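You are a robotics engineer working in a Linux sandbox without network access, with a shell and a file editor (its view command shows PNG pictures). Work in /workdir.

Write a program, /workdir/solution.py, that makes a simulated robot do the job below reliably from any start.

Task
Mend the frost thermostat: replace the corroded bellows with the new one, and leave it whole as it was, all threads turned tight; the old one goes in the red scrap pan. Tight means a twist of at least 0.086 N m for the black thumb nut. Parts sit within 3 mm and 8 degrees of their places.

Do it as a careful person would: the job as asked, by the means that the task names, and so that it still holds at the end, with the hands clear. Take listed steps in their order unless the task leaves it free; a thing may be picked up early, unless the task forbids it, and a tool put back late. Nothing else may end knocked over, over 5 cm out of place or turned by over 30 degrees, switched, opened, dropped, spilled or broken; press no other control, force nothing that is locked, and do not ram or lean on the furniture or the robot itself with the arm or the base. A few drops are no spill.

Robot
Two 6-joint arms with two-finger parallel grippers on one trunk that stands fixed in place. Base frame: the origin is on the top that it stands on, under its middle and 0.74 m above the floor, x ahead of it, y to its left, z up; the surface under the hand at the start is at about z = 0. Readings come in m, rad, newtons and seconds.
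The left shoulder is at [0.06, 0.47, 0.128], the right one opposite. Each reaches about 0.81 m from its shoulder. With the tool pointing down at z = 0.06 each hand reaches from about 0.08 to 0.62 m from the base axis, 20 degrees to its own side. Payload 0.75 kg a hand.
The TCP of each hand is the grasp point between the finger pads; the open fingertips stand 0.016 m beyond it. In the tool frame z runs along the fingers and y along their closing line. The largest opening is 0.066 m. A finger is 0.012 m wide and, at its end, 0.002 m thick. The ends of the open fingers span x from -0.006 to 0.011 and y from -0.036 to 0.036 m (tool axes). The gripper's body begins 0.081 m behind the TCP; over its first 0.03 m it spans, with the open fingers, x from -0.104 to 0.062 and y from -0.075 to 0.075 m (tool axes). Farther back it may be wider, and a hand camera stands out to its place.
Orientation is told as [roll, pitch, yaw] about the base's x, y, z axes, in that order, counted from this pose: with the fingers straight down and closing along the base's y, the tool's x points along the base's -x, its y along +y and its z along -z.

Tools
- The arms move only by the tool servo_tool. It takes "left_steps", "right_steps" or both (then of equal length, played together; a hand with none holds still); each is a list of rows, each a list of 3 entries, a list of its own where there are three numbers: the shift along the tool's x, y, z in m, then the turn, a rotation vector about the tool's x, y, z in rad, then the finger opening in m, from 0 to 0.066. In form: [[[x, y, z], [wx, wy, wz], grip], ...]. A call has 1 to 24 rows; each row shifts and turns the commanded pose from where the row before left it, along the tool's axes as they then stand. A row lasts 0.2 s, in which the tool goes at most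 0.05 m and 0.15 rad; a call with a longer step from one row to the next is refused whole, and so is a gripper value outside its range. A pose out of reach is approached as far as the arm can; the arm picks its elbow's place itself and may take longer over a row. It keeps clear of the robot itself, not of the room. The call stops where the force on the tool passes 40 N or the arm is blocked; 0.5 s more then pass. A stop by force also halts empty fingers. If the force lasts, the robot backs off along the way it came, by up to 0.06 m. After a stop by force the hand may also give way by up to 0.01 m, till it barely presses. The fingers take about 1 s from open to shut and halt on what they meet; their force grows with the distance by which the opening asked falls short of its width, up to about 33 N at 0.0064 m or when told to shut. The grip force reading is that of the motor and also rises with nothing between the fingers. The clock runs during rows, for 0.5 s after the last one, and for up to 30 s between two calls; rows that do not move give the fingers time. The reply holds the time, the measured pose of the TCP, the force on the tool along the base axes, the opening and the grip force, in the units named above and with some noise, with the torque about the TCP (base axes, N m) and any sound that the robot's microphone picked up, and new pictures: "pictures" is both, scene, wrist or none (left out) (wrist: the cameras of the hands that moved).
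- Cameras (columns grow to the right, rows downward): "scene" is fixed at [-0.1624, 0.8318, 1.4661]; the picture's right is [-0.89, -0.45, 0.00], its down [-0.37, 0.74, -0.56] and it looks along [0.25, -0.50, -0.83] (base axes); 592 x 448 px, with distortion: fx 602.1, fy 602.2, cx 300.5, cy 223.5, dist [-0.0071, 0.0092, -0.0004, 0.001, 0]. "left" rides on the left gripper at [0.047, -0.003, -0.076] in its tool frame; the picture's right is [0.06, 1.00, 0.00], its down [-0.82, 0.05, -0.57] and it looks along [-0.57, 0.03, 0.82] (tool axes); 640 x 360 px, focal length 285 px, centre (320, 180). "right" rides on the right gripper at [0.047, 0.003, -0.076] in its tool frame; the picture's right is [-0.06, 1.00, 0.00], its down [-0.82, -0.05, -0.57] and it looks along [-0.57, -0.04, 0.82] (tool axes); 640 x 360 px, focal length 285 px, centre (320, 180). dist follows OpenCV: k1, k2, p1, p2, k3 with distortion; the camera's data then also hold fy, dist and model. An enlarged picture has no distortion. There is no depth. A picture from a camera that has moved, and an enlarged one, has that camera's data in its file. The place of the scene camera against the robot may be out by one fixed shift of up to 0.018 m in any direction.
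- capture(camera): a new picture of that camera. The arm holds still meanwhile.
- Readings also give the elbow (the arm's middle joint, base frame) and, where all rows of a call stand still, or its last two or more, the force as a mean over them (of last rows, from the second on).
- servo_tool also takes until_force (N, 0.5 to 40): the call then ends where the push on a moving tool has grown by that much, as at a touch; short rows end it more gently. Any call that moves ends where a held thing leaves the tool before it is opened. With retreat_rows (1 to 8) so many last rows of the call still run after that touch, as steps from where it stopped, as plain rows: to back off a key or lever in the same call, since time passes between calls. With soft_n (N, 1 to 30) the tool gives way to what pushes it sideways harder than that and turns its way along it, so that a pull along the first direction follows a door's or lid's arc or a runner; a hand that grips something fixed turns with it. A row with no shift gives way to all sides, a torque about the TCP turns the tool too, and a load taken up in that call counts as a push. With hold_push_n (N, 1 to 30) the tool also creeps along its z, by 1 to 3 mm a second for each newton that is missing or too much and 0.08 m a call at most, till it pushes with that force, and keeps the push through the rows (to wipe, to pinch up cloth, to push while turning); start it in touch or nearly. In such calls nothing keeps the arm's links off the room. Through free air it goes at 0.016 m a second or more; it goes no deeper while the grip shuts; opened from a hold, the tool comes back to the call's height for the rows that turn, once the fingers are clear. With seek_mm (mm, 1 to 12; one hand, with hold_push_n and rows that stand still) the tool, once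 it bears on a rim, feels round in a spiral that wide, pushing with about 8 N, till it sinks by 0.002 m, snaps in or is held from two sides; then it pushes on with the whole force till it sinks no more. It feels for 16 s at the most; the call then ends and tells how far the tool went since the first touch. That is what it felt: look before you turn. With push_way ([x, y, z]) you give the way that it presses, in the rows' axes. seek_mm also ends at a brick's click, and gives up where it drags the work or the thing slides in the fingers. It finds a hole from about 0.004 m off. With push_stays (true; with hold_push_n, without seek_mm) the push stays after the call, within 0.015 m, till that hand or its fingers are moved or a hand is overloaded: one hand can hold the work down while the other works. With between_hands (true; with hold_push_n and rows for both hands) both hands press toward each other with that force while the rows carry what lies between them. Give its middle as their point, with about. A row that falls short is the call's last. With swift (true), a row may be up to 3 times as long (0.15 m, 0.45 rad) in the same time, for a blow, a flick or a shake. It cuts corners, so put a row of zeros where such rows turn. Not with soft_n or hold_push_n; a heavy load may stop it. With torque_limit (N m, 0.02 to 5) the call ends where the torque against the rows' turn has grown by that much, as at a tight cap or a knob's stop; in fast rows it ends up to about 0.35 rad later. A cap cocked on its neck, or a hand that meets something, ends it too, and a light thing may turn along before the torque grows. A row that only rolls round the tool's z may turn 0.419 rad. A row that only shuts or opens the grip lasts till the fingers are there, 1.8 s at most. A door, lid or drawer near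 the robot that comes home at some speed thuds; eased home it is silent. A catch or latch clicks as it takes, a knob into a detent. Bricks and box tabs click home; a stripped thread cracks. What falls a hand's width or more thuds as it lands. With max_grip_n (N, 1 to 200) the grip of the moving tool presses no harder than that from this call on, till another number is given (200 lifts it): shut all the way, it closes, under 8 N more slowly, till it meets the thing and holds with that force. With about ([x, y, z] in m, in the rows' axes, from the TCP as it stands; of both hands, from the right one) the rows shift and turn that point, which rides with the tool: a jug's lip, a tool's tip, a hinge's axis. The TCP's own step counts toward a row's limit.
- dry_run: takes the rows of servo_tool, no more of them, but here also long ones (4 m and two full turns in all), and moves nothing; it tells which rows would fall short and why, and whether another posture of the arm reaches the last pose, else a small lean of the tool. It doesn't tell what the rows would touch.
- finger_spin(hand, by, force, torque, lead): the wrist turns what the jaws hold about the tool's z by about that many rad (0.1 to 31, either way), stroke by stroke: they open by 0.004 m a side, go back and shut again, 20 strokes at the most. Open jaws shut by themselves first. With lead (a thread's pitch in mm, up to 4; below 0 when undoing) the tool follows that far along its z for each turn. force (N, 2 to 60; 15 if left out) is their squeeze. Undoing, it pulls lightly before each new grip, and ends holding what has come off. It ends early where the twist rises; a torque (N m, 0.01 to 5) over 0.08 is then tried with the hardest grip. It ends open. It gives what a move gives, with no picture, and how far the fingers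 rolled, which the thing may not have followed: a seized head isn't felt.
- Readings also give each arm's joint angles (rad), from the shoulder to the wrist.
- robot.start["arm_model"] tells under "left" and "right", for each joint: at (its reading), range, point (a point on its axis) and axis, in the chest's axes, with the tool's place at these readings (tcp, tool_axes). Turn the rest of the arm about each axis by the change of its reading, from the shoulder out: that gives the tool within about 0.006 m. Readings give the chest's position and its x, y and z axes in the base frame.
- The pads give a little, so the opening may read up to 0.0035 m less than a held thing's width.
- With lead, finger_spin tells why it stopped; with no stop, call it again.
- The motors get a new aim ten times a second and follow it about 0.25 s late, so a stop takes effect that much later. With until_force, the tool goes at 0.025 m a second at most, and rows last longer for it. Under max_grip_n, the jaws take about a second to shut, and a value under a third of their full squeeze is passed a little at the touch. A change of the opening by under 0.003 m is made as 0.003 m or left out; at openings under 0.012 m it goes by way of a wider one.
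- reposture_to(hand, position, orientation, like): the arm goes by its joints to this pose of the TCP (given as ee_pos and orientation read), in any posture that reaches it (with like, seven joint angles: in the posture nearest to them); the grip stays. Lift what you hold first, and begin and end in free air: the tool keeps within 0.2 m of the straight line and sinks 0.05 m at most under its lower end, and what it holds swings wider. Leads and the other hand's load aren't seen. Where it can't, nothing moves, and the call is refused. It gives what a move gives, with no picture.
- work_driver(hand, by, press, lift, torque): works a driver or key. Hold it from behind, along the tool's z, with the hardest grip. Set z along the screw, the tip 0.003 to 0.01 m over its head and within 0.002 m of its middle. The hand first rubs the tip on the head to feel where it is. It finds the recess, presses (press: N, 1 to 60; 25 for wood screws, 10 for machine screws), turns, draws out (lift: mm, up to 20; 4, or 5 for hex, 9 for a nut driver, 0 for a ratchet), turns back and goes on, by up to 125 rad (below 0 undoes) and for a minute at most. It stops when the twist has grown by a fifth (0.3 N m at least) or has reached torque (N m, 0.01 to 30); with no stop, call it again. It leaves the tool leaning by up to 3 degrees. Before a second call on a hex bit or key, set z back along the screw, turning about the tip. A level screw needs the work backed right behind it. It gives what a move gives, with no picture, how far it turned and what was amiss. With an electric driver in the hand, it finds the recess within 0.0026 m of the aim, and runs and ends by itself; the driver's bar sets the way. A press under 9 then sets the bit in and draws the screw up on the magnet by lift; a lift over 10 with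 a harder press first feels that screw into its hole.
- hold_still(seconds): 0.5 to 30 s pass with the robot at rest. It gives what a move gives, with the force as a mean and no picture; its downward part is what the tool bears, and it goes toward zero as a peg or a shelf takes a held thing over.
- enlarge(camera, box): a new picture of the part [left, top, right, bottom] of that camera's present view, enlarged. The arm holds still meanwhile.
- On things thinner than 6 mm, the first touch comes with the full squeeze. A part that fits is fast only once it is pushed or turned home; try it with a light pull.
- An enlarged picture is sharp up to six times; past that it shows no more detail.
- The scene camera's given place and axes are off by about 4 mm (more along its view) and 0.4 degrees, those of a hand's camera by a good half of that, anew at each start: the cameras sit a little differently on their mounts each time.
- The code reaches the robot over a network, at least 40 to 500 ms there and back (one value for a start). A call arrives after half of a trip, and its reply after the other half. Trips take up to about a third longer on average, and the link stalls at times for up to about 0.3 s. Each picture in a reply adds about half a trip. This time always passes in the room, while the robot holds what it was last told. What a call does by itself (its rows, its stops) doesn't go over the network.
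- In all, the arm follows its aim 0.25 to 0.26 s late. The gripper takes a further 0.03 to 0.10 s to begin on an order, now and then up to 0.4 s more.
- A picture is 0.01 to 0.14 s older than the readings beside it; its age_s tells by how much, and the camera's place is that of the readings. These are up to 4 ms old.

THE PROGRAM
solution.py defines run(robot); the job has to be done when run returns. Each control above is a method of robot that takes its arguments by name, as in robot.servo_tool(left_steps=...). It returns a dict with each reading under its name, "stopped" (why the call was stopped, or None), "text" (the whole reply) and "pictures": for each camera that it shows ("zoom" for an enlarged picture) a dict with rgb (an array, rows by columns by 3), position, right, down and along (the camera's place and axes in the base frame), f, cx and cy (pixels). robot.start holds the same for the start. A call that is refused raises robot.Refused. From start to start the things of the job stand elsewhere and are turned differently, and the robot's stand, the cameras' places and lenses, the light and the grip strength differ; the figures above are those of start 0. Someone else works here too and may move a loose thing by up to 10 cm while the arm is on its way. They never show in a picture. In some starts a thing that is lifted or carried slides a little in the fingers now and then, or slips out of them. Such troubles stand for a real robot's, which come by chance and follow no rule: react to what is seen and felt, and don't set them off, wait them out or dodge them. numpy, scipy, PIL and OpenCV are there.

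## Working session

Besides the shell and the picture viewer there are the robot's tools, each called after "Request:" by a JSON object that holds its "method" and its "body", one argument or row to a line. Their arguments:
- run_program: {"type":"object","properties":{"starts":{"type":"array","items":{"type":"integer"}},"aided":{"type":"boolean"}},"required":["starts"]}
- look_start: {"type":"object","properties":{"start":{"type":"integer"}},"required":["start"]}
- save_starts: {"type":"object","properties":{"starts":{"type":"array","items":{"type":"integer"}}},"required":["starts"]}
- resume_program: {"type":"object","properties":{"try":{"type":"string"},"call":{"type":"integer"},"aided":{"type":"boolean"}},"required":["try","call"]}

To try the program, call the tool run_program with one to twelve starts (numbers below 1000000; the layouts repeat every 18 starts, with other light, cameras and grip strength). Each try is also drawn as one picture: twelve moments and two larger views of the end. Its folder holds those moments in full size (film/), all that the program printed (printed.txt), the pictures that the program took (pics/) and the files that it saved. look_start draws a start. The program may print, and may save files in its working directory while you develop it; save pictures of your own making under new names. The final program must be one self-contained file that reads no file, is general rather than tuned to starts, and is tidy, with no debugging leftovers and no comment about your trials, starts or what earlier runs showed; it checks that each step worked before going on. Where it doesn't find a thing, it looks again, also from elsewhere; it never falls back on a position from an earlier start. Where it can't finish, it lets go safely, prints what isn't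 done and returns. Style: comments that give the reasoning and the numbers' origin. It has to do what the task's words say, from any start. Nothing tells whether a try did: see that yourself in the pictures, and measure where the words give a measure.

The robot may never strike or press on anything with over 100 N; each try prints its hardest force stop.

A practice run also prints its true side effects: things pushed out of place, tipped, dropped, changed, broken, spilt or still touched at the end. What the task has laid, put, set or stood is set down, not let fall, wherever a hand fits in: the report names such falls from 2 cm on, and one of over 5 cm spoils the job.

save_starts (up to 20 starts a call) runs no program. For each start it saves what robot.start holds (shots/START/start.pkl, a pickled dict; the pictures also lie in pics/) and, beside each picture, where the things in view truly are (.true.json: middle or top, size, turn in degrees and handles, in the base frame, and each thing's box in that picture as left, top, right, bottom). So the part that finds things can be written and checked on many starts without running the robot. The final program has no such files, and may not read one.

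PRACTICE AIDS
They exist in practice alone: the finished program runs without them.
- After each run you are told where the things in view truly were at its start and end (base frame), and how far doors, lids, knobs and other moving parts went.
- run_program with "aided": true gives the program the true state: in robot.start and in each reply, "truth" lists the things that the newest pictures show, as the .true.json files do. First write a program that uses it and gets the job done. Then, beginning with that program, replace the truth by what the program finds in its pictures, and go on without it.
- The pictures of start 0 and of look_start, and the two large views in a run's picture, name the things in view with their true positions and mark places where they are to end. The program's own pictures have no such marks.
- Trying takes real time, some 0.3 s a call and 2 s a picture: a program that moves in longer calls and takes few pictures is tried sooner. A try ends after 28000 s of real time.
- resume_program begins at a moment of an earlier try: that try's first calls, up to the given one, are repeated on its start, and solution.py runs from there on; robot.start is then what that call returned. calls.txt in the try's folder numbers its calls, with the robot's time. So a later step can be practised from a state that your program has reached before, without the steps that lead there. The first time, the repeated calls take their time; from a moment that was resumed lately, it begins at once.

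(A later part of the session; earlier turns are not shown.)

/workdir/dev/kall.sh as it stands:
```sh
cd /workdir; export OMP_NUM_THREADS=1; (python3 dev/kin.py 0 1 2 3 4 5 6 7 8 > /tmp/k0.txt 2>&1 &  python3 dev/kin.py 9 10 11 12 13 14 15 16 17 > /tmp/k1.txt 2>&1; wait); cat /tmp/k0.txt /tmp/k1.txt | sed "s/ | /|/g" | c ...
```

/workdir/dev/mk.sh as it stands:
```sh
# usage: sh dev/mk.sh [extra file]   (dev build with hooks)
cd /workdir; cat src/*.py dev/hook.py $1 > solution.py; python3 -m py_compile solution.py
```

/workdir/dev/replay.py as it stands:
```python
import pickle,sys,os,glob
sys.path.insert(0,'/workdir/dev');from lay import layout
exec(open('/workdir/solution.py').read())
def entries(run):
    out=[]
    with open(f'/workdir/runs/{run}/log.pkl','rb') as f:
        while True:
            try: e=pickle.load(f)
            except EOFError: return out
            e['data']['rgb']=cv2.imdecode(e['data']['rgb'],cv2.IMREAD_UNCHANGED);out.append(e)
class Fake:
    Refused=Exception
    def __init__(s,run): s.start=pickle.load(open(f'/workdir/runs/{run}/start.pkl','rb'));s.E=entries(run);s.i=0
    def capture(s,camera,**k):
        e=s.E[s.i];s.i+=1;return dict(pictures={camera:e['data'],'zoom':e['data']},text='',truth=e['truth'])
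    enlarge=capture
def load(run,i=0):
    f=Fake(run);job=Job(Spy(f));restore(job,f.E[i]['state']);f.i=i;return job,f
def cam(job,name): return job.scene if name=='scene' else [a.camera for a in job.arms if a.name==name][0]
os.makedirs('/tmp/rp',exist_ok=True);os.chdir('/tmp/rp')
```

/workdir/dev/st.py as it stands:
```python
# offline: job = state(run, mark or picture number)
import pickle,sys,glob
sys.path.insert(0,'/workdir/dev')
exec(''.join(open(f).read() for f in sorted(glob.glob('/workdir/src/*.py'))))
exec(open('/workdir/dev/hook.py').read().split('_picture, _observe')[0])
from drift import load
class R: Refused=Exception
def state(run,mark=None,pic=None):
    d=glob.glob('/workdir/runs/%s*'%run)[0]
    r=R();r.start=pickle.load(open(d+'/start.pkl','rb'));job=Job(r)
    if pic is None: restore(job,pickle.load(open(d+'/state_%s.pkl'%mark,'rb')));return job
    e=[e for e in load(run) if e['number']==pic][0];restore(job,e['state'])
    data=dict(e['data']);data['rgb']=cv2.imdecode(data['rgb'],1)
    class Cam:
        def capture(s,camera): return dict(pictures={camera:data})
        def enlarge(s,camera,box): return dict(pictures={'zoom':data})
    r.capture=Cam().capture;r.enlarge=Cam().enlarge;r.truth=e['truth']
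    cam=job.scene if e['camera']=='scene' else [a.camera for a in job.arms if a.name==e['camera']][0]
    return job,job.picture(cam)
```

View /tmp/m.png

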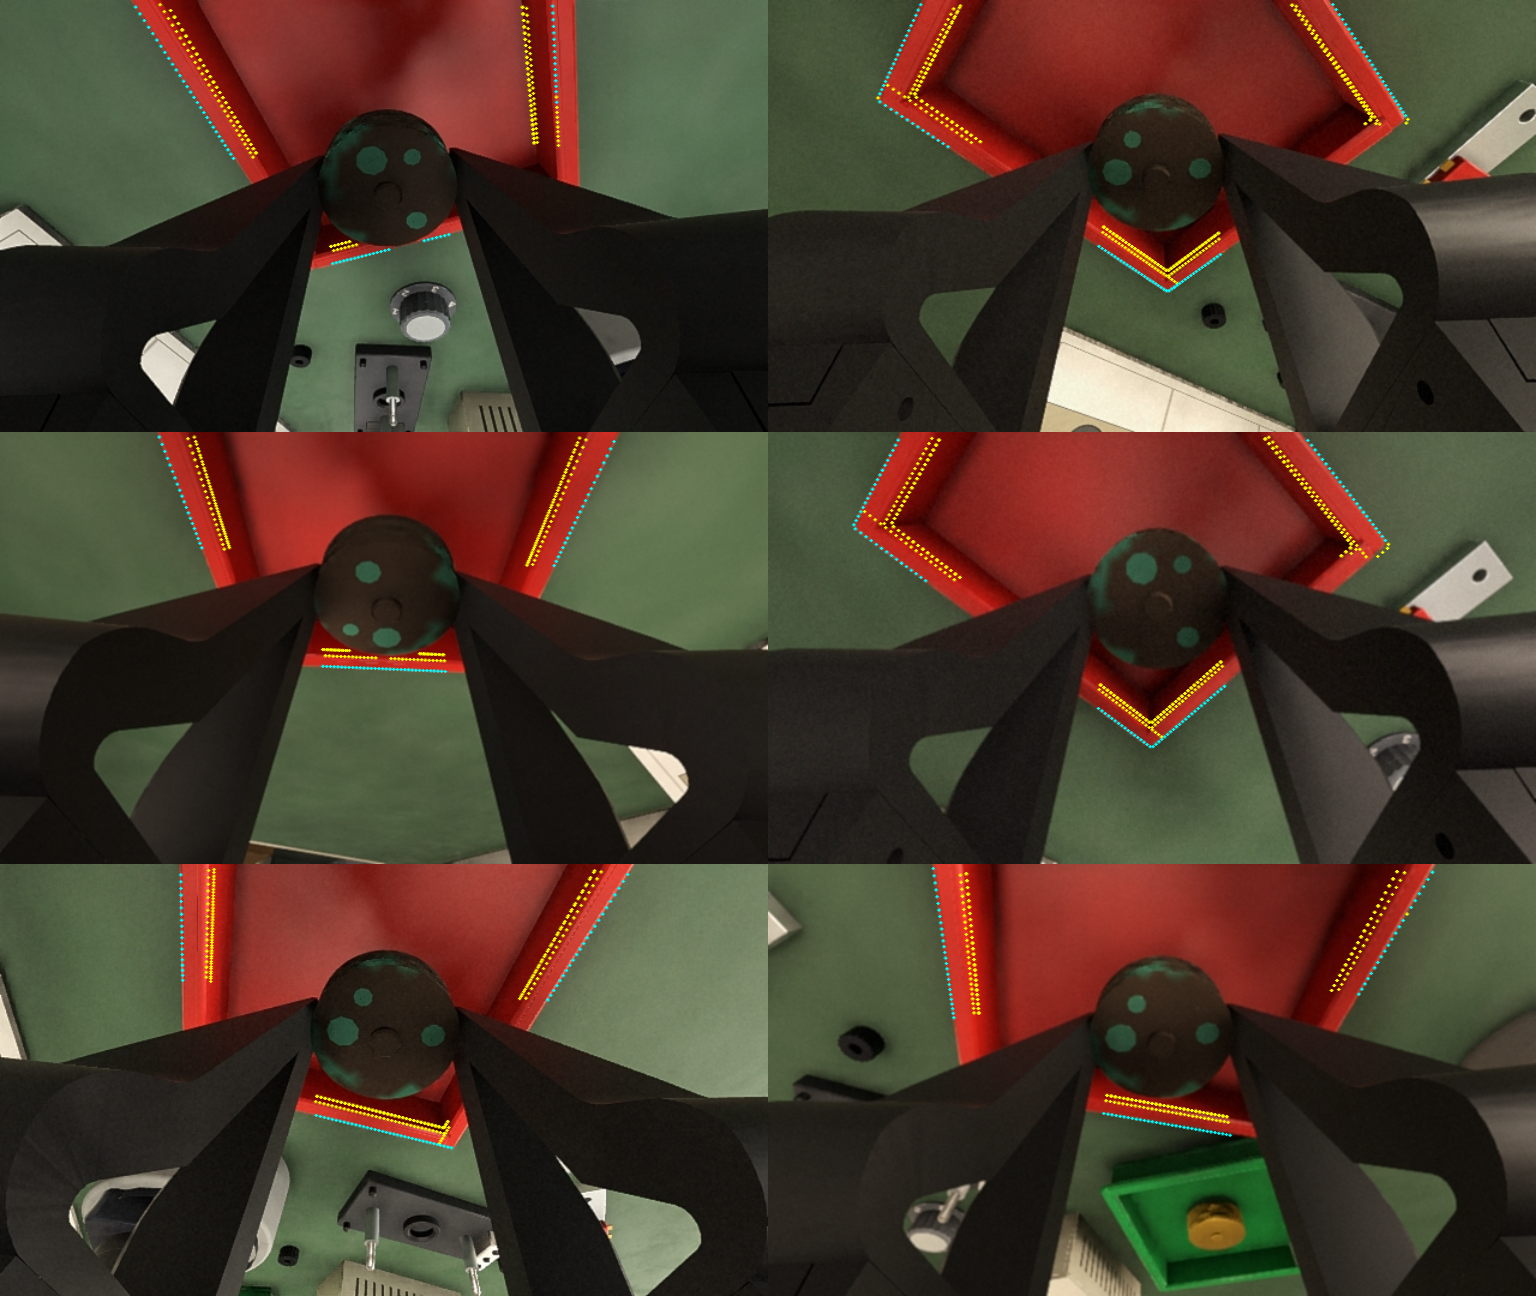

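```bash
cd /workdir; W=260 timeout 575 sh dev/kall.sh
```

```text
0 24s kR(8) x38 t30/24|c7.6|PkL87|bL(8) x-14 t30/45|c8.4|PcL150|c1.8|nL321|PtL75|c1.8|nR321|PtR75|PbR150|FcR t0|FnL t0|FbR t0|FtL t0|c1.5|nL321|FtR t0|c1.5|nR321|FcR t0|FkL t0
1 17s kL(7) x-26 t30/24|c6.8|PkR81|bL(7) x-14 t30/45|c6.9|PcL95|c1.8|nR321|PtR75|c1.8|nR321|PtR67|PbR114|FcR t0|FnR t12|FbR t0|FtR t0|c1.5|nR321|FtR t0|c1.5|nR321|FcR t0|FkR t0
2 37s kR(11) x36 t45/46|inf|inf|kR(12) x48 t45/24|kR(7) x38 t30/24|kR(7) x38 t30/24|kR(7) x38 t30/24|kR(11) x36 t45/46|inf|kR(11) x36 t45/46|SLIDE True|kR(7) x38 t30/24|c7.5|PkL87|bR(9) x38 t30/45|c8.7|PcR87|c1.8|nL321|PtL75|c2.0|nL321|PtL67|PbL128|FcR t24|FnL
3 20s kR(7) x38 t30/24|c7.0|PkL90|bR(8) x38 t30/45|c7.7|PcR91|c1.8|nL321|PtL75|c1.9|nR321|PtR54|PbR101|FcR t0|FnL t0|FbR t0|FtL t0|c1.5|nL321|FtR t0|c1.6|nR321|FcL t15|FkR t12
4 19s kR(7) x38 t30/24|c7.1|PkL91|bR(7) x26 t30/45|c7.0|PcR128|c1.8|nL321|PtL81|c1.8|nL321|PtL54|PbL142|FcL t12|FnL t0|FbL t0|FtL t0|c1.5|nL321|FtL t0|c1.5|nL321|FcL t15|FkL t0
5 20s kL(7) x-26 t30/24|c6.5|PkR90|bL(7) x-14 t30/45|c6.8|PcL91|c1.9|nL321|PtL81|c1.8|nR321|PtR60|PbR127|FcR t0|FnL t0|FbR t0|FtL t0|c1.7|nL321|FtR t0|c1.5|nR321|FcR t15|FkR t12
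6 22s kL(7) x38 t30/24|c6.5|PkR87|bR(7) x-14 t30/45|c7.1|PcR129|c1.8|nR321|PtR75|c1.8|nL321|PtL54|PbL106|FcL t0|FnR t12|FbL t0|FtR t0|c1.5|nR321|FtL t0|c1.5|nL321|FcL t0|FkR t0
7 18s kR(7) x38 t30/24|c6.5|PkL87|bL(7) x-14 t30/45|c6.7|PcL166|c1.8|nR321|PtR91|c1.8|nR321|PtR54|PbR120|FcR t0|FnR t0|FbR t0|FtR t0|c1.5|nR321|FtR t0|c1.5|nR321|FcR t15|FkR t12
8 40s kL(6) x-26 t30/24|kL(6) x-26 t30/24|kL(6) x-26 t30/24|kL(6) x-26 t30/24|kL(6) x-26 t30/24|kL(6) x-26 t30/24|kL(6) x-26 t30/24|kL(6) x-26 t30/24|kL(6) x-26 t30/24|kL(6) x-26 t30/24|SLIDE True|kL(6) x-26 t30/24|c6.0|PkR87|bL(7) x-14 t30/45|c6.9|PcL91|c1.9|
9 23s kL(8) x38 t30/24|c7.8|PkR87|bL(9) x26 t30/45|c9.2|PcL121|c1.8|nR321|PtR75|c1.8|nL321|PtL76|PbL142|FcL t0|FnR t12|FbR t0|FtR t0|c1.5|nR321|FtR t0|c1.5|nR321|FcL t0|FkR t0
10 47s inf|kR(8) x38 t30/24|kR(9) x38 t30/24|inf|inf|inf|kR(8) x38 t30/24|inf|SLIDE True|kR(8) x38 t30/24|c8.2|PkL124|bR(10) x38 t30/45|c9.6|PcR124|c1.8|nL321|PtL81|c1.8|nR321|PtR75|PbR195|FcR t0|FnL t12|FbR t0|FtL t0|c1.5|nL321|FtL t0|c1.5|nL321|FcR t0|FkL t0
11 18s kL(7) x-26 t30/24|c6.6|PkR85|bL(7) x-14 t30/45|c7.3|PcL87|c1.8|nR321|PtR67|c1.8|nR321|PtR54|PbR138|FcR t0|FnL t12|FbR t0|FtR t0|c1.5|nR321|FtR t0|c1.5|nR321|FcR t0|FkR t0
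12 23s kL(6) x-26 t30/24|c6.5|PkR108|bL(7) x-14 t30/45|c7.1|PcL129|c1.8|nL321|PtL76|c1.8|nR321|PtR67|PbL151|FcR t0|FnL t12|FbL t0|FtL t0|c1.5|nL321|FtR t0|c1.5|nR321|FcL t15|FkR t0
13 18s kR(7) x38 t30/24|c7.4|PkL90|bR(8) x38 t30/45|c8.0|PcR135|c1.8|nR321|PtR67|c1.8|nR321|PtR64|PbR117|FcR t12|FnL t12|FbR t0|FtR t0|c1.5|nR321|FtR t0|c1.5|nR321|FcR t0|FkR t0
14 18s kL(6) x-26 t30/24|c6.1|PkR87|bL(7) x-14 t30/45|c7.0|PcL87|c1.8|nL321|PtL75|c1.8|nL321|PtL54|PbL138|FcR t12|FnL t12|FbL t0|FtL t0|c1.5|nL321|FtL t0|c1.5|nL321|FcL t0|FkL t0
15 25s kL(6) x-26 t30/24|c5.9|PkR87|bL(7) x-26 t30/30|c6.7|PcL96|c1.8|nR321|PtR75|c1.8|nR321|PtR54|PbR128|FcR t0|FnL t0|FbR t0|FtR t0|c1.5|nR321|FtR t0|c1.5|nR321|FcR t0|FkR t0
16 17s kL(7) x-26 t30/24|c7.1|PkR91|bL(7) x-14 t30/45|c6.9|PcL120|c1.8|nR321|PtR75|c1.8|nR321|PtR60|PbR96|FcR t0|FnL t24|FbR t0|FtR t0|c1.5|nR321|FtR t0|c1.5|nR321|FcR t15|FkR t0
17 28s kR(6) x-26 t30/24|c5.9|PkL114|bR(7) x-26 t30/30|c7.1|PcR109|c1.8|nR321|PtR75|c2.6|nL217|PtL67|PbR142|FcL t0|FnR t12|FbL t0|FtR t0|c1.5|nR321|FtR t0|c2.3|nR208|FcR t0|FkL t0
```

```bash
cd /workdir; grep -c . /tmp/k0.txt /tmp/k1.txt; cat /tmp/k0.txt /tmp/k1.txt | awk '{print $1, $(NF-1), $NF}' | tr '\n' ';'; sh dev/mk.sh dev/r1.py; rm -rf dev/src_083; cp -r src dev/src_083; tail -3 solution.py
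```

```text
/tmp/k0.txt:9
/tmp/k1.txt:9
0 FkL t0;1 FkR t0;2 SLIDE True;3 FkR t12;4 FkL t0;5 FkR t12;6 FkR t0;7 FkR t12;8 SLIDE True;9 FkR t0;10 SLIDE True;11 FkR t0;12 FkR t0;13 FkR t0;14 FkL t0;15 FkR t0;16 FkR t0;17 FkL t0;    pass
def extra(job):
    job.robot.capture(camera="scene"); tl(job)
```

Request:
{"method": "run_program", "body": {
  "starts": [720,721,722,723,725,727,728,730,731,733,735,737],
  "aided": true
}}

```text
start 720: the program ran to its end; ended at 1360 s after 727 calls; force stops 0; side effects: none; picture: runs/083_start720/film.png
truly, at the start (base frame, m): thermostat wall plate middle [0.13, 0.006, 0.025], turned -73.0 degrees; new bellows middle [0.194, 0.198, 0.015], turned -117.0 degrees; vented cover middle [0.13, 0.006, 0.034], turned -73.0 degrees; temperature knob middle [0.132, -0.002, 0.067], turned -73.0 degrees; red scrap pan top [0.18, -0.158, 0.004], turned 83.0 degrees; leaflet middle [0.571, 0.02, 0.133], turned -109.0 degrees; spares tray middle [0.194, 0.198, 0.012], turned -117.0 degrees; scrap pan middle [0.18, -0.158, 0.015], turned 83.0 degrees
truly, at the end (base frame, m): thermostat wall plate middle [0.132, 0.005, 0.025], turned -74.0 degrees; new bellows middle [0.134, -0.002, 0.022], turned -128.0 degrees; switch bridge middle [0.134, -0.003, 0.05], turned -75.0 degrees; black thumb nut middle [0.123, 0.034, 0.046], turned -16.0 degrees; black thumb nut middle [0.144, -0.039, 0.046], turned -66.0 degrees; vented cover middle [0.132, 0.005, 0.034], turned -74.0 degrees; temperature knob middle [0.134, -0.002, 0.067], turned -73.0 degrees; corroded bellows middle [0.183, -0.169, 0.015], turned -93.0 degrees; red scrap pan top [0.182, -0.169, 0.004], turned 88.0 degrees; spares tray middle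 [0.194, 0.198, 0.012], turned -117.0 degrees; scrap pan middle [0.182, -0.169, 0.015], turned 88.0 degrees
troubles 0 ['The thermostat is mended.']

start 721: the program ran to its end; ended at 4056 s after 2207 calls; force stops 0; side effects: none; picture: runs/083_start721/film.png
truly, at the start (base frame, m): thermostat wall plate middle [0.259, -0.13, 0.025], turned -57.0 degrees; new bellows middle [0.159, 0.094, 0.015], turned -69.0 degrees; vented cover middle [0.259, -0.13, 0.034], turned -57.0 degrees; temperature knob middle [0.263, -0.136, 0.067], turned -57.0 degrees; red scrap pan top [0.29, -0.32, 0.004], turned -90.0 degrees; spares tray middle [0.159, 0.094, 0.012], turned -69.0 degrees; scrap pan middle [0.29, -0.32, 0.015], turned -90.0 degrees; leaflet middle [0.656, 0.024, 0.133], turned -97.0 degrees
truly, at the end (base frame, m): thermostat wall plate middle [0.251, -0.126, 0.025], turned -57.0 degrees; new bellows middle [0.255, -0.132, 0.022], turned -37.0 degrees; switch bridge middle [0.254, -0.133, 0.05], turned -58.0 degrees; black thumb nut middle [0.234, -0.101, 0.046], turned -48.0 degrees; black thumb nut middle [0.275, -0.165, 0.046], turned -96.0 degrees; vented cover middle [0.251, -0.126, 0.034], turned -58.0 degrees; temperature knob middle [0.255, -0.133, 0.067], turned -55.0 degrees; corroded bellows middle [0.287, -0.315, 0.015], turned -89.0 degrees; red scrap pan top [0.29, -0.32, 0.004], turned -90.0 degrees; scrap pan middle [0.29, -0.32, 0.015], turned -90.0 degrees; spares tray middle [0.159, 0.094, 0.012], turned -69.0 degrees
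troubles 9 ['The thermostat is mended.']

start 722: the program ran to its end; ended at 1443 s after 769 calls; force stops 0; side effects: none; picture: runs/083_start722/film.png
truly, at the start (base frame, m): thermostat wall plate middle [0.369, 0.053, 0.025], turned -54.0 degrees; new bellows middle [0.159, 0.23, 0.015], turned -121.0 degrees; vented cover middle [0.369, 0.053, 0.034], turned -54.0 degrees; temperature knob middle [0.374, 0.046, 0.067], turned -54.0 degrees; red scrap pan top [0.29, -0.22, 0.004], turned -90.0 degrees; scrap pan middle [0.29, -0.22, 0.015], turned -90.0 degrees; leaflet middle [0.595, 0.099, 0.133], turned -102.0 degrees; spares tray middle [0.159, 0.23, 0.012], turned -121.0 degrees
truly, at the end (base frame, m): thermostat wall plate middle [0.367, 0.052, 0.025], turned -55.0 degrees; new bellows middle [0.371, 0.046, 0.022], turned -115.0 degrees; vented cover middle [0.367, 0.052, 0.034], turned -55.0 degrees; temperature knob middle [0.371, 0.045, 0.067], turned -54.0 degrees; corroded bellows middle [0.29, -0.219, 0.015], turned 180.0 degrees; red scrap pan top [0.29, -0.22, 0.004], turned -90.0 degrees; spares tray middle [0.159, 0.23, 0.012], turned -121.0 degrees; scrap pan middle [0.29, -0.22, 0.015], turned -90.0 degrees
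troubles 0 ['The thermostat is mended.']

start 723: the program ran to its end; ended at 1500 s after 745 calls; force stops 0; side effects: none; picture: runs/083_start723/film.png
truly, at the start (base frame, m): thermostat wall plate middle [0.317, 0.005, 0.025], turned -64.0 degrees; new bellows middle [0.353, 0.205, 0.015], turned -57.0 degrees; vented cover middle [0.317, 0.005, 0.034], turned -64.0 degrees; temperature knob middle [0.321, -0.002, 0.067], turned -64.0 degrees; red scrap pan top [0.29, -0.32, 0.004], turned -90.0 degrees; spares tray middle [0.353, 0.205, 0.012], turned -57.0 degrees; scrap pan middle [0.29, -0.32, 0.015], turned -90.0 degrees; leaflet middle [0.643, 0.056, 0.133], turned -91.0 degrees
truly, at the end (base frame, m): thermostat wall plate middle [0.318, 0.006, 0.025], turned -71.0 degrees; new bellows middle [0.321, -0.001, 0.022], turned -66.0 degrees; switch bridge middle [0.321, -0.002, 0.05], turned -71.0 degrees; vented cover middle [0.318, 0.006, 0.034], turned -71.0 degrees; temperature knob middle [0.321, -0.001, 0.067], turned -69.0 degrees; corroded bellows middle [0.29, -0.319, 0.015], turned -89.0 degrees; red scrap pan top [0.29, -0.32, 0.004], turned -90.0 degrees; scrap pan middle [0.29, -0.32, 0.015], turned -90.0 degrees; spares tray middle [0.353, 0.205, 0.012], turned -57.0 degrees
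troubles 0 ['The thermostat is mended.']

start 725: the program ran to its end; ended at 1291 s after 684 calls; force stops 0; side effects: none; picture: runs/083_start725/film.png
truly, at the start (base frame, m): thermostat wall plate middle [0.334, -0.006, 0.025], turned -96.0 degrees; new bellows middle [0.274, 0.172, 0.015], turned -91.0 degrees; vented cover middle [0.334, -0.006, 0.034], turned -96.0 degrees; temperature knob middle [0.334, -0.014, 0.067], turned -96.0 degrees; red scrap pan top [0.29, -0.27, 0.004], turned -90.0 degrees; spares tray middle [0.274, 0.172, 0.012], turned -91.0 degrees; scrap pan middle [0.29, -0.27, 0.015], turned -90.0 degrees; leaflet middle [0.633, 0.096, 0.133], turned -93.0 degrees
truly, at the end (base frame, m): thermostat wall plate middle [0.331, -0.009, 0.025], turned -102.0 degrees; new bellows middle [0.329, -0.017, 0.022], turned -132.0 degrees; switch bridge middle [0.329, -0.017, 0.05], turned -103.0 degrees; black thumb nut middle [0.337, 0.02, 0.046], turned -167.0 degrees; vented cover middle [0.331, -0.009, 0.034], turned -103.0 degrees; temperature knob middle [0.329, -0.017, 0.067], turned -102.0 degrees; corroded bellows middle [0.289, -0.268, 0.015], turned -90.0 degrees; red scrap pan top [0.29, -0.27, 0.004], turned -90.0 degrees; scrap pan middle [0.29, -0.27, 0.015], turned -90.0 degrees; spares tray middle [0.274, 0.172, 0.012], turned -91.0 degrees
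troubles 1 ['The thermostat is mended.']

start 727: the program ran to its end; ended at 1576 s after 713 calls; force stops 0; side effects: none; picture: runs/083_start727/film.png
truly, at the start (base frame, m): thermostat wall plate middle [0.341, -0.087, 0.025], turned -46.0 degrees; new bellows middle [0.198, 0.044, 0.015], turned -96.0 degrees; vented cover middle [0.341, -0.087, 0.034], turned -46.0 degrees; temperature knob middle [0.346, -0.092, 0.067], turned -46.0 degrees; red scrap pan top [0.17, -0.135, 0.004], turned 146.0 degrees; spares tray middle [0.198, 0.044, 0.012], turned -96.0 degrees; scrap pan middle [0.17, -0.135, 0.015], turned 146.0 degrees; leaflet middle [0.559, 0.028, 0.133], turned -85.0 degrees
truly, at the end (base frame, m): thermostat wall plate middle [0.34, -0.089, 0.025], turned -47.0 degrees; vented cover middle [0.34, -0.089, 0.034], turned -47.0 degrees; temperature knob middle [0.345, -0.095, 0.067], turned -45.0 degrees; corroded bellows middle [0.162, -0.145, 0.015], turned -65.0 degrees; red scrap pan top [0.17, -0.135, 0.004], turned 145.0 degrees; scrap pan middle [0.17, -0.135, 0.015], turned 145.0 degrees
troubles 2 ['The thermostat is mended.']

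start 728: the program ran to its end; ended at 1475 s after 760 calls; force stops 0; side effects: none; picture: runs/083_start728/film.png
truly, at the start (base frame, m): thermostat wall plate middle [0.387, -0.002, 0.025], turned -109.0 degrees; new bellows middle [0.203, 0.208, 0.015], turned -76.0 degrees; vented cover middle [0.387, -0.002, 0.034], turned -109.0 degrees; temperature knob middle [0.385, -0.009, 0.067], turned -109.0 degrees; red scrap pan top [0.29, -0.27, 0.004], turned -90.0 degrees; scrap pan middle [0.29, -0.27, 0.015], turned -90.0 degrees; spares tray middle [0.203, 0.208, 0.012], turned -76.0 degrees; leaflet middle [0.613, -0.101, 0.133], turned -85.0 degrees
truly, at the end (base frame, m): thermostat wall plate middle [0.39, -0.005, 0.025], turned -109.0 degrees; new bellows middle [0.388, -0.012, 0.022], turned -95.0 degrees; switch bridge middle [0.387, -0.013, 0.05], turned -110.0 degrees; black thumb nut middle [0.4, 0.023, 0.046], turned 135.0 degrees; vented cover middle [0.39, -0.005, 0.034], turned -109.0 degrees; temperature knob middle [0.387, -0.013, 0.067], turned -108.0 degrees; corroded bellows middle [0.288, -0.268, 0.015], turned 149.0 degrees; red scrap pan top [0.29, -0.27, 0.004], turned -90.0 degrees; scrap pan middle [0.29, -0.27, 0.015], turned -90.0 degrees; spares tray middle [0.203, 0.208, 0.012], turned -76.0 degrees
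troubles 1 ['The thermostat is mended.']

start 730: the program ran to its end; ended at 1625 s after 871 calls; force stops 0; side effects: none; picture: runs/083_start730/film.png
truly, at the start (base frame, m): thermostat wall plate middle [0.093, 0.049, 0.025], turned -87.0 degrees; new bellows middle [-0.006, 0.287, 0.015], turned -57.0 degrees; vented cover middle [0.093, 0.049, 0.034], turned -87.0 degrees; temperature knob middle [0.093, 0.042, 0.067], turned -87.0 degrees; red scrap pan top [0.04, -0.27, 0.004], turned -90.0 degrees; leaflet middle [0.32, 0.082, 0.133], turned -74.0 degrees; scrap pan middle [0.04, -0.27, 0.015], turned -90.0 degrees
truly, at the end (base frame, m): thermostat wall plate middle [0.095, 0.048, 0.025], turned -85.0 degrees; new bellows middle [0.096, 0.04, 0.022], turned 2.0 degrees; switch bridge middle [0.096, 0.039, 0.05], turned -86.0 degrees; black thumb nut middle [0.093, 0.077, 0.046], turned -63.0 degrees; black thumb nut middle [0.099, 0.002, 0.046], turned -62.0 degrees; vented cover middle [0.095, 0.048, 0.034], turned -85.0 degrees; temperature knob middle [0.096, 0.04, 0.067], turned -86.0 degrees; corroded bellows middle [0.04, -0.27, 0.015], turned -31.0 degrees; red scrap pan top [0.04, -0.27, 0.004], turned -90.0 degrees; scrap pan middle [0.04, -0.27, 0.015], turned -90.0 degrees; leaflet middle [0.313, 0.084, 0.133], turned -73.0 degrees; spares tray middle [-0.006, 0.287, 0.012], turned -57.0 degrees
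troubles 1 ['The thermostat is mended.']

start 731: the program ran to its end; ended at 1462 s after 710 calls; force stops 0; side effects: none; picture: runs/083_start731/film.png
truly, at the start (base frame, m): thermostat wall plate middle [0.303, -0.076, 0.025], turned -116.0 degrees; new bellows middle [0.255, 0.163, 0.015], turned -92.0 degrees; vented cover middle [0.303, -0.076, 0.034], turned -116.0 degrees; temperature knob middle [0.299, -0.083, 0.067], turned -116.0 degrees; red scrap pan top [0.29, -0.37, 0.004], turned -90.0 degrees; scrap pan middle [0.29, -0.37, 0.015], turned -90.0 degrees; leaflet middle [0.551, -0.139, 0.133], turned -103.0 degrees; spares tray middle [0.255, 0.163, 0.012], turned -92.0 degrees
truly, at the end (base frame, m): thermostat wall plate middle [0.304, -0.08, 0.025], turned -121.0 degrees; new bellows middle [0.3, -0.087, 0.022], turned -61.0 degrees; switch bridge middle [0.299, -0.087, 0.05], turned -122.0 degrees; black thumb nut middle [0.319, -0.054, 0.046], turned -111.0 degrees; black thumb nut middle [0.28, -0.119, 0.046], turned -111.0 degrees; vented cover middle [0.304, -0.08, 0.034], turned -121.0 degrees; temperature knob middle [0.3, -0.087, 0.067], turned -121.0 degrees; corroded bellows middle [0.292, -0.369, 0.015], turned -151.0 degrees; red scrap pan top [0.29, -0.37, 0.004], turned -90.0 degrees; scrap pan middle [0.29, -0.37, 0.015], turned -90.0 degrees; spares tray middle [0.255, 0.163, 0.012], turned -92.0 degrees
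troubles 2 ['The thermostat is mended.']

start 733: the program ran to its end; ended at 1392 s after 698 calls; force stops 0; side effects: none; picture: runs/083_start733/film.png
truly, at the start (base frame, m): thermostat wall plate middle [0.26, -0.099, 0.025], turned -76.0 degrees; new bellows middle [0.159, 0.18, 0.015], turned -76.0 degrees; vented cover middle [0.26, -0.099, 0.034], turned -76.0 degrees; temperature knob middle [0.262, -0.107, 0.067], turned -76.0 degrees; red scrap pan top [0.24, -0.32, 0.004], turned -90.0 degrees; scrap pan middle [0.24, -0.32, 0.015], turned -90.0 degrees; spares tray middle [0.159, 0.18, 0.012], turned -76.0 degrees
truly, at the end (base frame, m): thermostat wall plate middle [0.26, -0.099, 0.025], turned -77.0 degrees; new bellows middle [0.262, -0.106, 0.022], turned -3.0 degrees; switch bridge middle [0.262, -0.106, 0.05], turned -78.0 degrees; black thumb nut middle [0.271, -0.143, 0.046], turned -25.0 degrees; vented cover middle [0.26, -0.099, 0.034], turned -77.0 degrees; temperature knob middle [0.262, -0.106, 0.067], turned -78.0 degrees; corroded bellows middle [0.239, -0.318, 0.015], turned -91.0 degrees; red scrap pan top [0.24, -0.32, 0.004], turned -90.0 degrees; scrap pan middle [0.24, -0.32, 0.015], turned -90.0 degrees; spares tray middle [0.159, 0.18, 0.012], turned -76.0 degrees
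troubles 0 ['The thermostat is mended.']

start 735: the program ran to its end; ended at 1405 s after 678 calls; force stops 0; side effects: none; picture: runs/083_start735/film.png
truly, at the start (base frame, m): thermostat wall plate middle [0.244, -0.035, 0.025], turned -137.0 degrees; new bellows middle [0.19, 0.2, 0.015], turned -105.0 degrees; vented cover middle [0.244, -0.035, 0.034], turned -137.0 degrees; temperature knob middle [0.238, -0.041, 0.067], turned -137.0 degrees; red scrap pan top [0.29, -0.32, 0.004], turned -90.0 degrees; scrap pan middle [0.29, -0.32, 0.015], turned -90.0 degrees; leaflet middle [0.58, -0.111, 0.133], turned -85.0 degrees; spares tray middle [0.19, 0.2, 0.012], turned -105.0 degrees
truly, at the end (base frame, m): thermostat wall plate middle [0.235, -0.05, 0.025], turned -138.0 degrees; new bellows middle [0.229, -0.055, 0.022], turned -154.0 degrees; switch bridge middle [0.229, -0.055, 0.05], turned -138.0 degrees; black thumb nut middle [0.257, -0.03, 0.046], turned -173.0 degrees; black thumb nut middle [0.2, -0.081, 0.046], turned -175.0 degrees; vented cover middle [0.235, -0.05, 0.034], turned -138.0 degrees; temperature knob middle [0.229, -0.055, 0.067], turned -138.0 degrees; corroded bellows middle [0.291, -0.319, 0.015], turned -150.0 degrees; red scrap pan top [0.29, -0.32, 0.004], turned -90.0 degrees; scrap pan middle [0.29, -0.32, 0.015], turned -90.0 degrees; spares tray middle [0.19, 0.2, 0.012], turned -105.0 degrees
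troubles 0 ['The thermostat is mended.']

start 737: the program ran to its end; ended at 1475 s after 798 calls; force stops 0; side effects: none; picture: runs/083_start737/film.png
truly, at the start (base frame, m): thermostat wall plate middle [0.137, -0.023, 0.025], turned 168.0 degrees; new bellows middle [0.02, -0.232, 0.015], turned 104.0 degrees; vented cover middle [0.137, -0.023, 0.034], turned 168.0 degrees; temperature knob middle [0.129, -0.022, 0.067], turned 168.0 degrees; scrap pan middle [0.06, 0.17, 0.015], turned 90.0 degrees; spares tray middle [0.02, -0.232, 0.012], turned 104.0 degrees
truly, at the end (base frame, m): thermostat wall plate middle [0.135, -0.024, 0.025], turned 169.0 degrees; new bellows middle [0.128, -0.023, 0.022], turned 2.0 degrees; vented cover middle [0.135, -0.024, 0.034], turned 169.0 degrees; temperature knob middle [0.128, -0.022, 0.067], turned 169.0 degrees; corroded bellows middle [0.06, 0.171, 0.015], turned 121.0 degrees; red scrap pan top [0.06, 0.17, 0.004], turned 90.0 degrees; spares tray middle [0.02, -0.232, 0.012], turned 104.0 degrees; scrap pan middle [0.06, 0.17, 0.015], turned 90.0 degrees
troubles 0 ['The thermostat is mended.']
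```

```bash
cd /workdir; for s in 721 725 727 728 730 731; do echo == $s; grep "STEP\|TROUBLE" runs/083_start$s/dev.txt | grep -B1 TROUBLE | cut -c1-200; done; grep STEP runs/083_start721/dev.txt | cut -c1-60; cat dev/moved.py
```

```text
== 721
STEP 11 screw on one nut real 1386
   TROUBLE the thermostat is not where it was
   TROUBLE the thumb nut does not get tight
   TROUBLE the thumb nut does not get tight
   TROUBLE the thermostat is not where it was
   TROUBLE the thumb nut does not get tight
--
STEP 13 check the inside real 4228
   TROUBLE the new bellows is not to be seen in its place
   TROUBLE the new bellows is not to be seen in its place
--
STEP 8 clear the plate real 4834
   TROUBLE the new bellows is not where it was
--
STEP 12 screw on the other nut real 5558
   TROUBLE the thumb nut is not where it was
== 725
STEP 10 put the bridge back real 1343
   TROUBLE the bridge is not where it was
== 727
STEP 7 put the old bellows in the pan real 1420
   TROUBLE the scrap pan is not where it was
--
STEP 15 put the knob back real 2341
   TROUBLE the knob is not where it was
== 728
STEP 3 take off the cover real 354
   TROUBLE the thermostat is not where it was
== 730
STEP 14 put the cover back real 2384
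   TROUBLE something has slipped from the right hand
== 731
STEP 1 see them from close by real 28
   TROUBLE the spares tray is not where it was
STEP 2 take off the knob real 149
   TROUBLE the right arm is held up on its way
STEP 0 find the things real 0
STEP 1 see them from close by real 30
STEP 2 take off the knob real 88
STEP 3 take off the cover real 284
STEP 4 undo one nut real 440
STEP 5 undo the other nut real 819
STEP 6 take off the bridge real 1185
STEP 7 put the old bellows in the pan real 1225
STEP 8 clear the plate real 1270
STEP 9 seat the new bellows real 1270
STEP 10 put the bridge back real 1342
STEP 11 screw on one nut real 1386
STEP 12 screw on the other nut real 3762
STEP 13 check the inside real 4228
STEP 17 stand down real 4275
STEP 4 undo one nut real 4279
STEP 5 undo the other nut real 4471
STEP 6 take off the bridge real 4787
STEP 7 put the old bellows in the pan real 4834
STEP 8 clear the plate real 4834
STEP 9 seat the new bellows real 4888
STEP 10 put the bridge back real 5058
STEP 11 screw on one nut real 5121
STEP 12 screw on the other nut real 5558
STEP 13 check the inside real 6078
STEP 14 put the cover back real 6085
STEP 15 put the knob back real 6174
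STEP 16 leave the thermostat where it stood real 6281
STEP 17 stand down real 6334
# how often a part that someone has moved has no workable hold
exec(open('/workdir/dev/st.py').read())
rng=np.random.default_rng(int(sys.argv[1])); N=int(sys.argv[2])
def true_gap(job,thing,T):
    pts=apply(T,thing.skin*[1,1,0]+[0,0,5*MM])
    return min(s.distance(apply(inv(o.T),pts)).min() for o in job.things if o is not thing and o.root not in job.arms for s in o.solids)
CASES=(('nuts[0]',11),('nuts[1]',12))
if __name__=='__main__':
  for run in sys.argv[3:]:
    line=run
    for name,m in CASES:
        job=state(run,m); thing=eval('job.'+name); T0=thing.T
        for arm in job.arms: arm.q=arm.rest; arm.opening=arm.width=OPEN
        bad=[];n=0
        while n<N:
            d=rng.uniform(0.04,0.10); a=rng.uniform(0,2*np.pi)
            T=flat(T0[0,3]+d*np.cos(a),T0[1,3]+d*np.sin(a),yaw_of(T0)+rng.uniform(-.5,.5))
            g=true_gap(job,thing,T)
            if g<10*MM: continue
            n+=1; thing.local=T
            if not any(job.strain(arm,thing.T@G,grip.opening,grip.rise,grip.give)<np.inf for grip in thing.grips+[g.narrow for g in thing.grips] for _,G in grip.poses for arm in job.arms):
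                bad.append('(%.0f,%.0f,y%.0f g%.0f)'%(T[0,3]/MM,T[1,3]/MM,yaw_of(T)/DEG,g/MM))
        line+=' | %s %d %s'%(name,len(bad),''.join(bad[:3]))
    print(line,flush=True)
```

```bash
cd /workdir; awk '/STEP 9/{f=1} f' runs/083_start721/dev.txt | grep -v "rank" | cut -c1-170 | head -130
```

```text
STEP 9 seat the new bellows real 1270
  p79 c351 r bellow 0.98 n=110 d=2.3,-1.6,1.7 0.1 e 1,-4,1 69
   hover 0.8,-1.6,9.4 0.97,0.40,-0.54 -0.3,-1.9,0.2,0.2,-0.1,-0.2
   [353] reposture_to None | 
  p80 c355 r bellow 0.98 n=111 d=0.0,-0.2,0.1 0.0 e 1,-4,1 69
   hover 3.1,4.9,12.5 1.7,-0.1,-0.1 -0.3,-1.7,-1.1,0.4,-0.2,-0.8
  p81 c357 r bellow 0.98 n=102 d=0.1,0.2,0.3 0.1 e 1,-4,1 69
   hover -2.4,-2.3,-2.4 -0.59,-0.08,-0.40 -0.1,-1.7,-0.6,0.1,-0.0,-0.2
   shut new bellows 0.0370
  p82 c364 r bellow 0.96 n=116 d=-0.0,-0.7,-0.1 0.3 e 1,-4,0 69
  p83 c366 r bellow 0.96 n=110 d=-0.0,0.3,-0.4 0.1 e -0,-4,1 69
  p83 c366 r thermo 0.97 n=200 d=-0.1,-2.2,0.3 0.6 e 1,-2,-0 -1
  p84 c371 r bellow 0.96 n=112 d=-0.0,0.0,-0.2 0.0 e 1,-4,0 68
  p84 c371 r thermo 0.90 n=59 d=-0.2,-0.2,0.3 0.1 e 0,-2,-0 -1
      come_down -1.1,-0.4,-1.5 -0.34,0.31,-0.05
      come_down 0.2,1.1,-0.5 0.00,0.24,0.01
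      come_down 0.41,-0.33,0.46 0.01,-0.17,0.32
  p85 c376 r bellow 0.96 n=111 d=0.0,-0.1,0.0 0.0 e 0,-3,-0 69
  p85 c376 r thermo 0.87 n=244 d=-0.1,-0.2,-0.4 0.0 e 0,-4,-0 -1
   insert -0.05,0.07,0.15 -0.12,0.22,-0.11 F 1.7,3.3,8.5
   seated -0.02 3.0,2.6,14.6
  p86 c380 r thermo 0.91 n=320 d=-0.2,0.0,0.3 0.1 e -0,-4,-0 -1
  p86 c380 r bellow 0.92 n=100 d=-0.0,-0.3,0.7 0.2 e 0,-3,1 69
   placed new bellows True 0.92 0.14,-0.08,0.93 0.3,0.1,89.9
MARK 10 call 380 t 734.7
STEP 10 put the bridge back real 1342
  p87 c382 r bridge 0.96 n=239 d=-0.3,1.1,-0.8 0.1 e -0,-4,-0 -0
   hover 0.3,1.7,1.1 0.00,-0.45,-0.04 0.0,-1.1,-0.2,0.2,-0.3,-0.4
   shut bridge 0.0231
  p88 c390 r bridge 0.91 n=202 d=-0.0,-0.2,-0.7 0.5 e -0,-4,0 -0
  p89 c392 r bridge 0.84 n=201 d=0.0,0.1,-0.1 0.1 e -0,-3,-0 -0
  p89 c392 r thermo 0.96 n=283 d=-0.3,0.1,-0.2 0.1 e -0,-4,-0 -1
  p90 c396 r bridge 0.87 n=201 d=0.0,0.0,-0.1 0.1 e -1,-3,-0 -1
  p90 c396 r thermo 0.96 n=249 d=-0.2,-0.1,-0.0 0.0 e -1,-3,-0 -1
      come_down -0.8,-0.9,-2.4 -0.49,0.27,0.22
      come_down -0.24,-0.05,0.20 -0.08,-0.05,-0.06
  p91 c400 r bridge 0.90 n=201 d=0.0,0.0,-0.0 0.0 e -0,-3,-1 0
  p91 c400 r thermo 0.96 n=272 d=0.2,-0.2,-0.2 0.1 e -0,-3,-0 -0
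   insert 0.3,-0.3,11.0 -0.04,0.05,0.16 F 1.5,2.4,4.6
   seated -1.1 0.4,0.3,13.4
  p92 c404 r thermo 0.98 n=500 d=-0.1,0.9,0.1 0.1 e -0,-3,-0 -0
  p92 c404 r bridge 0.94 n=217 d=0.0,0.2,-0.5 0.1 e -0,-4,-1 -0
   placed bridge True 0.94 0.07,0.50,-0.59 -0.08,0.09,-0.14
MARK 11 call 404 t 772.9
STEP 11 screw on one nut real 1386
  p93 c406 r thermo 0.90 n=101 d=-0.6,-1.1,0.4 0.2 e -0,-3,-0 0
  p93 c406 r nut 0.95 n=37 d=1.1,-0.8,-0.0 0.1 e 1,-4,0 112
   hover 0.1,1.5,1.4 -0.03,0.13,-0.07 0.0,-1.2,-0.2,0.1,-0.3,-0.0
   shut thumb nut 0.0139
  p94 c414 r nut 0.88 n=25 d=-0.3,-0.3,-0.3 0.0 e 0,-4,0 112
  p94 c414 r thermo 0.90 n=79 d=0.2,-0.1,-0.1 0.0 e -1,-4,-0 0
  p95 c416 r nut 0.88 n=25 d=0.0,0.0,-0.1 0.1 e -1,-4,-0 112
  p95 c416 r thermo 0.97 n=464 d=0.1,0.4,-0.4 0.1 e -0,-4,-0 0
  p96 c418 r nut 0.88 n=25 d=0.0,0.0,-0.1 0.0 e -0,-4,0 113
  p96 c418 r thermo 0.96 n=429 d=-0.1,-0.1,-0.2 0.0 e -0,-4,-0 0
      come_down 0.18,0.27,-0.17 -0.24,0.15,-0.27
  p97 c421 r nut 0.88 n=25 d=-0.2,-0.3,-0.1 0.1 e -1,-4,2 112
  p97 c421 r thermo 0.95 n=457 d=0.1,-0.1,-0.1 0.1 e -0,-4,-0 0
   insert 0.4,1.5,7.8 0.89,-0.40,0.29 F 2.2,5.5,17.1
      come_down -0.00,-0.47,-0.87 -0.24,-0.03,-0.28
  p98 c425 r nut 0.88 n=25 d=0.3,0.3,0.3 0.1 e -0,-4,0 113
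  p98 c425 r thermo FAIL 0.08 n=442 d=-0.0,0.0,-0.0 0.0 e -2,-7,-0 0
  p98 c425 r thermo 0.65 n=410 d=-0.5,3.7,0.2 0.7 e 0,-4,-0 -0
   insert -2.1,-1.4,5.2 0.54,-0.27,0.98 F 2.5,3.4,7.4
  p99 c428 r thermo 0.87 n=185 d=0.4,-1.2,0.0 0.5 e -0,-3,-0 0
   stroke 5.67 3.3,8.4,14.2 -0.34,0.01,0.08 0.1,-0.2,20.2 0.0139 strayed -6.5,-0.1 0.48
  p100 c432 r thermo 0.72 n=390 d=-0.2,0.1,-0.1 0.1 e -0,-4,-0 0
   shut thumb nut 0.0139
  p101 c440 r thermo 0.86 n=193 d=0.5,-0.7,0.0 0.1 e -1,-4,-0 0
   stroke 4.80 -3.3,-3.1,7.6 0.15,-0.27,0.08 -1.1,-0.3,20.0 0.0139 strayed -7.4,-1.1 0.12
  p102 c444 r thermo 0.71 n=398 d=-0.2,0.3,-0.0 0.2 e -1,-4,-0 0
   shut thumb nut 0.0139
  p103 c451 r thermo 0.84 n=182 d=-0.4,-0.0,-0.0 0.1 e 0,-4,-0 -0
   stroke 3.92 -1.6,-1.5,10.9 -0.07,0.07,0.02 -0.1,-0.2,19.8 0.0139 strayed -7.5,-1.7 -0.12
  p104 c455 r thermo 0.69 n=417 d=-0.5,0.2,0.1 0.1 e 0,-4,-0 -0
   shut thumb nut 0.0139
  p105 c460 r thermo 0.85 n=185 d=-0.4,-0.1,-0.0 0.1 e -0,-4,-0 -0
   stroke 3.04 -1.5,-5.4,10.1 0.25,-0.04,0.00 -0.0,-0.3,20.4 0.0139 strayed -7.7,-0.9 0.10
  p106 c464 r thermo 0.70 n=414 d=-1.0,-0.2,0.0 0.2 e 0,-4,-0 -0
   shut thumb nut 0.0139
  p107 c472 r thermo 0.85 n=206 d=-0.6,0.5,-0.0 0.4 e 0,-4,-0 0
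   stroke 2.17 -1.4,1.0,14.2 -0.23,0.18,0.01 -0.6,-0.4,20.0 0.0139 strayed -8.5,-0.0 -0.41
  p108 c476 r thermo 0.69 n=409 d=0.6,1.0,-0.0 0.3 e -1,-4,-0 0
   shut thumb nut 0.0139
  p109 c484 r thermo 0.82 n=204 d=2.2,-0.5,-0.0 0.3 e 0,-5,-0 -0
   stroke 1.30 -2.5,-4.2,7.1 0.38,0.00,0.02 0.2,-0.3,19.7 0.0139 strayed -7.3,0.9 -0.27
  p110 c488 r thermo 0.71 n=360 d=-1.3,-0.9,0.1 0.1 e 0,-5,-0 0
   shut thumb nut 0.0139
   [492] servo_tool stopped in row 16 (right hand): the torque grew by the amount asked; the commanded pose is now the measured one | stopped in row 16 (right hand): the 
  p111 c493 r thermo FAIL 0.12 n=347 d=-0.0,0.0,0.0 0.0 e 18,2,-0 36
  p111 c493 r thermo FAIL 0.13 n=300 d=-0.0,0.0,0.0 0.0 e 18,2,-0 36
  p113 c495 r thermo 0.80 n=285 d=0.1,0.2,0.1 0.1 e -1,-4,0 -1
   stroke 0.60 -0.3,-2.5,0.0 0.03,-0.07,-0.08 -0.2,-0.0,19.9 0.0139 strayed -7.5,-0.7 -36.6
  p114 c499 r thermo 0.69 n=268 d=-1.8,-0.3,0.7 0.4 e -0,-5,0 0
   shut thumb nut 0.0139
   [506] servo_tool stopped in row 3 (right hand): the torque grew by the amount asked; the commanded pose is now the measured one | stopped in row 3 (right hand): the to
  p115 c507 r thermo FAIL 0.49 n=294 d=-0.0,0.0,-0.0 0.0 e -4,-5,0 -8
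  p115 c507 r thermo 0.71 n=317 d=-0.8,4.2,-0.4 8.3 e 0,-5,0 1
   stroke 0.56 -2.7,-3.8,0.7 0.16,-0.19,-0.01 0.7,-0.4,20.1 0.0139 strayed 0.1,1.2 8.3
   [509] servo_tool stopped in row 2 (right hand): the torque grew by the amount asked; the commanded pose is now the measured one | stopped in row 2 (right hand): the to
  p116 c510 r thermo 0.66 n=350 d=-0.3,-2.6,-0.1 3.2 e 1,-5,0 0
   stroke 0.55 -0.3,-1.7,0.6 0.18,-0.01,-0.05 0.6,-0.4,20.0 0.0139 strayed 0.00,0.00 -3.2
  p117 c514 r thermo 0.81 n=484 d=-0.3,-1.5,-0.2 0.5 e 0,-6,0 1
   shut thumb nut 0.0141
  p118 c522 r thermo FAIL 0.15 n=199 d=0.0,0.0,-0.0 0.0 e -16,-7,0 -32
  p118 c522 r thermo FAIL 0.26 n=174 d=0.0,0.0,-0.0 0.0 e -16,-7,0 -32
  p120 c524 r thermo 0.72 n=339 d=0.4,-0.8,-0.1 0.3 e 1,-4,0 0
   stroke 1.31 -1.2,1.1,17.3 -0.19,-0.01,0.00 2.3,-0.4,19.0 0.0139 strayed -2.3,0.5 32.7
  p121 c528 r thermo 0.67 n=310 d=-0.6,-0.2,-0.2 0.2 e 1,-5,0 1
   shut thumb nut 0.0139
  p122 c534 r thermo 0.79 n=346 d=0.1,0.6,0.1 1.3 e -0,-5,0 0
   stroke 1.44 1.4,5.8,24.0 -0.07,0.00,-0.02 0.2,0.1,18.9 0.0139 strayed -0.57,0.18 -1.3
  p123 c538 r thermo 0.75 n=345 d=0.0,-0.2,0.2 0.1 e 1,-5,0 0
   shut thumb nut 0.0139
  p124 c544 r thermo 0.73 n=297 d=1.2,-0.2,-0.1 0.1 e 1,-5,0 1
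   stroke 2.31 1.8,7.3,24.8 -0.16,0.01,-0.03 0.5,-0.5,16.9 0.0139 strayed 0.30,0.58 0.04
  p125 c548 r thermo 0.76 n=357 d=-0.2,-0.6,0.0 0.1 e 1,-5,0 1
   shut thumb nut 0.0139
  p126 c553 r thermo 0.73 n=283 d=1.0,0.2,-0.1 0.2 e 2,-5,0 0
   stroke 3.18 0.4,4.3,22.4 0.13,-0.18,-0.03 0.1,-0.3,17.2 0.0139 strayed 0.30,-0.57 -0.21
  p127 c557 r thermo 0.75 n=344 d=-0.0,0.4,0.1 0.2 e 1,-4,0 1
   shut thumb nut 0.0139
  p128 c565 r thermo 0.72 n=288 d=0.2,-0.7,-0.1 0.1 e 1,-5,0 0
   stroke 4.06 -0.4,-1.9,22.2 0.33,-0.17,-0.04 0.2,-0.4,17.6 0.0139 strayed 1.5,-1.0 -0.02
  p129 c569 r thermo 0.75 n=354 d=-0.5,0.1,0.1 0.0 e 1,-4,0 0
   shut thumb nut 0.0139
  p130 c575 r thermo 0.72 n=308 d=0.9,-1.4,-0.1 0.7 e 2,-5,0 1
   stroke 4.93 -1.8,-3.7,23.0 0.28,-0.16,0.00 1.0,-0.5,17.5 0.0139 strayed 0.9,-1.1 0.74
  p131 c579 r thermo 0.75 n=357 d=-0.4,-0.7,0.0 0.1 e 1,-5,0 1
   shut thumb nut 0.0139
```

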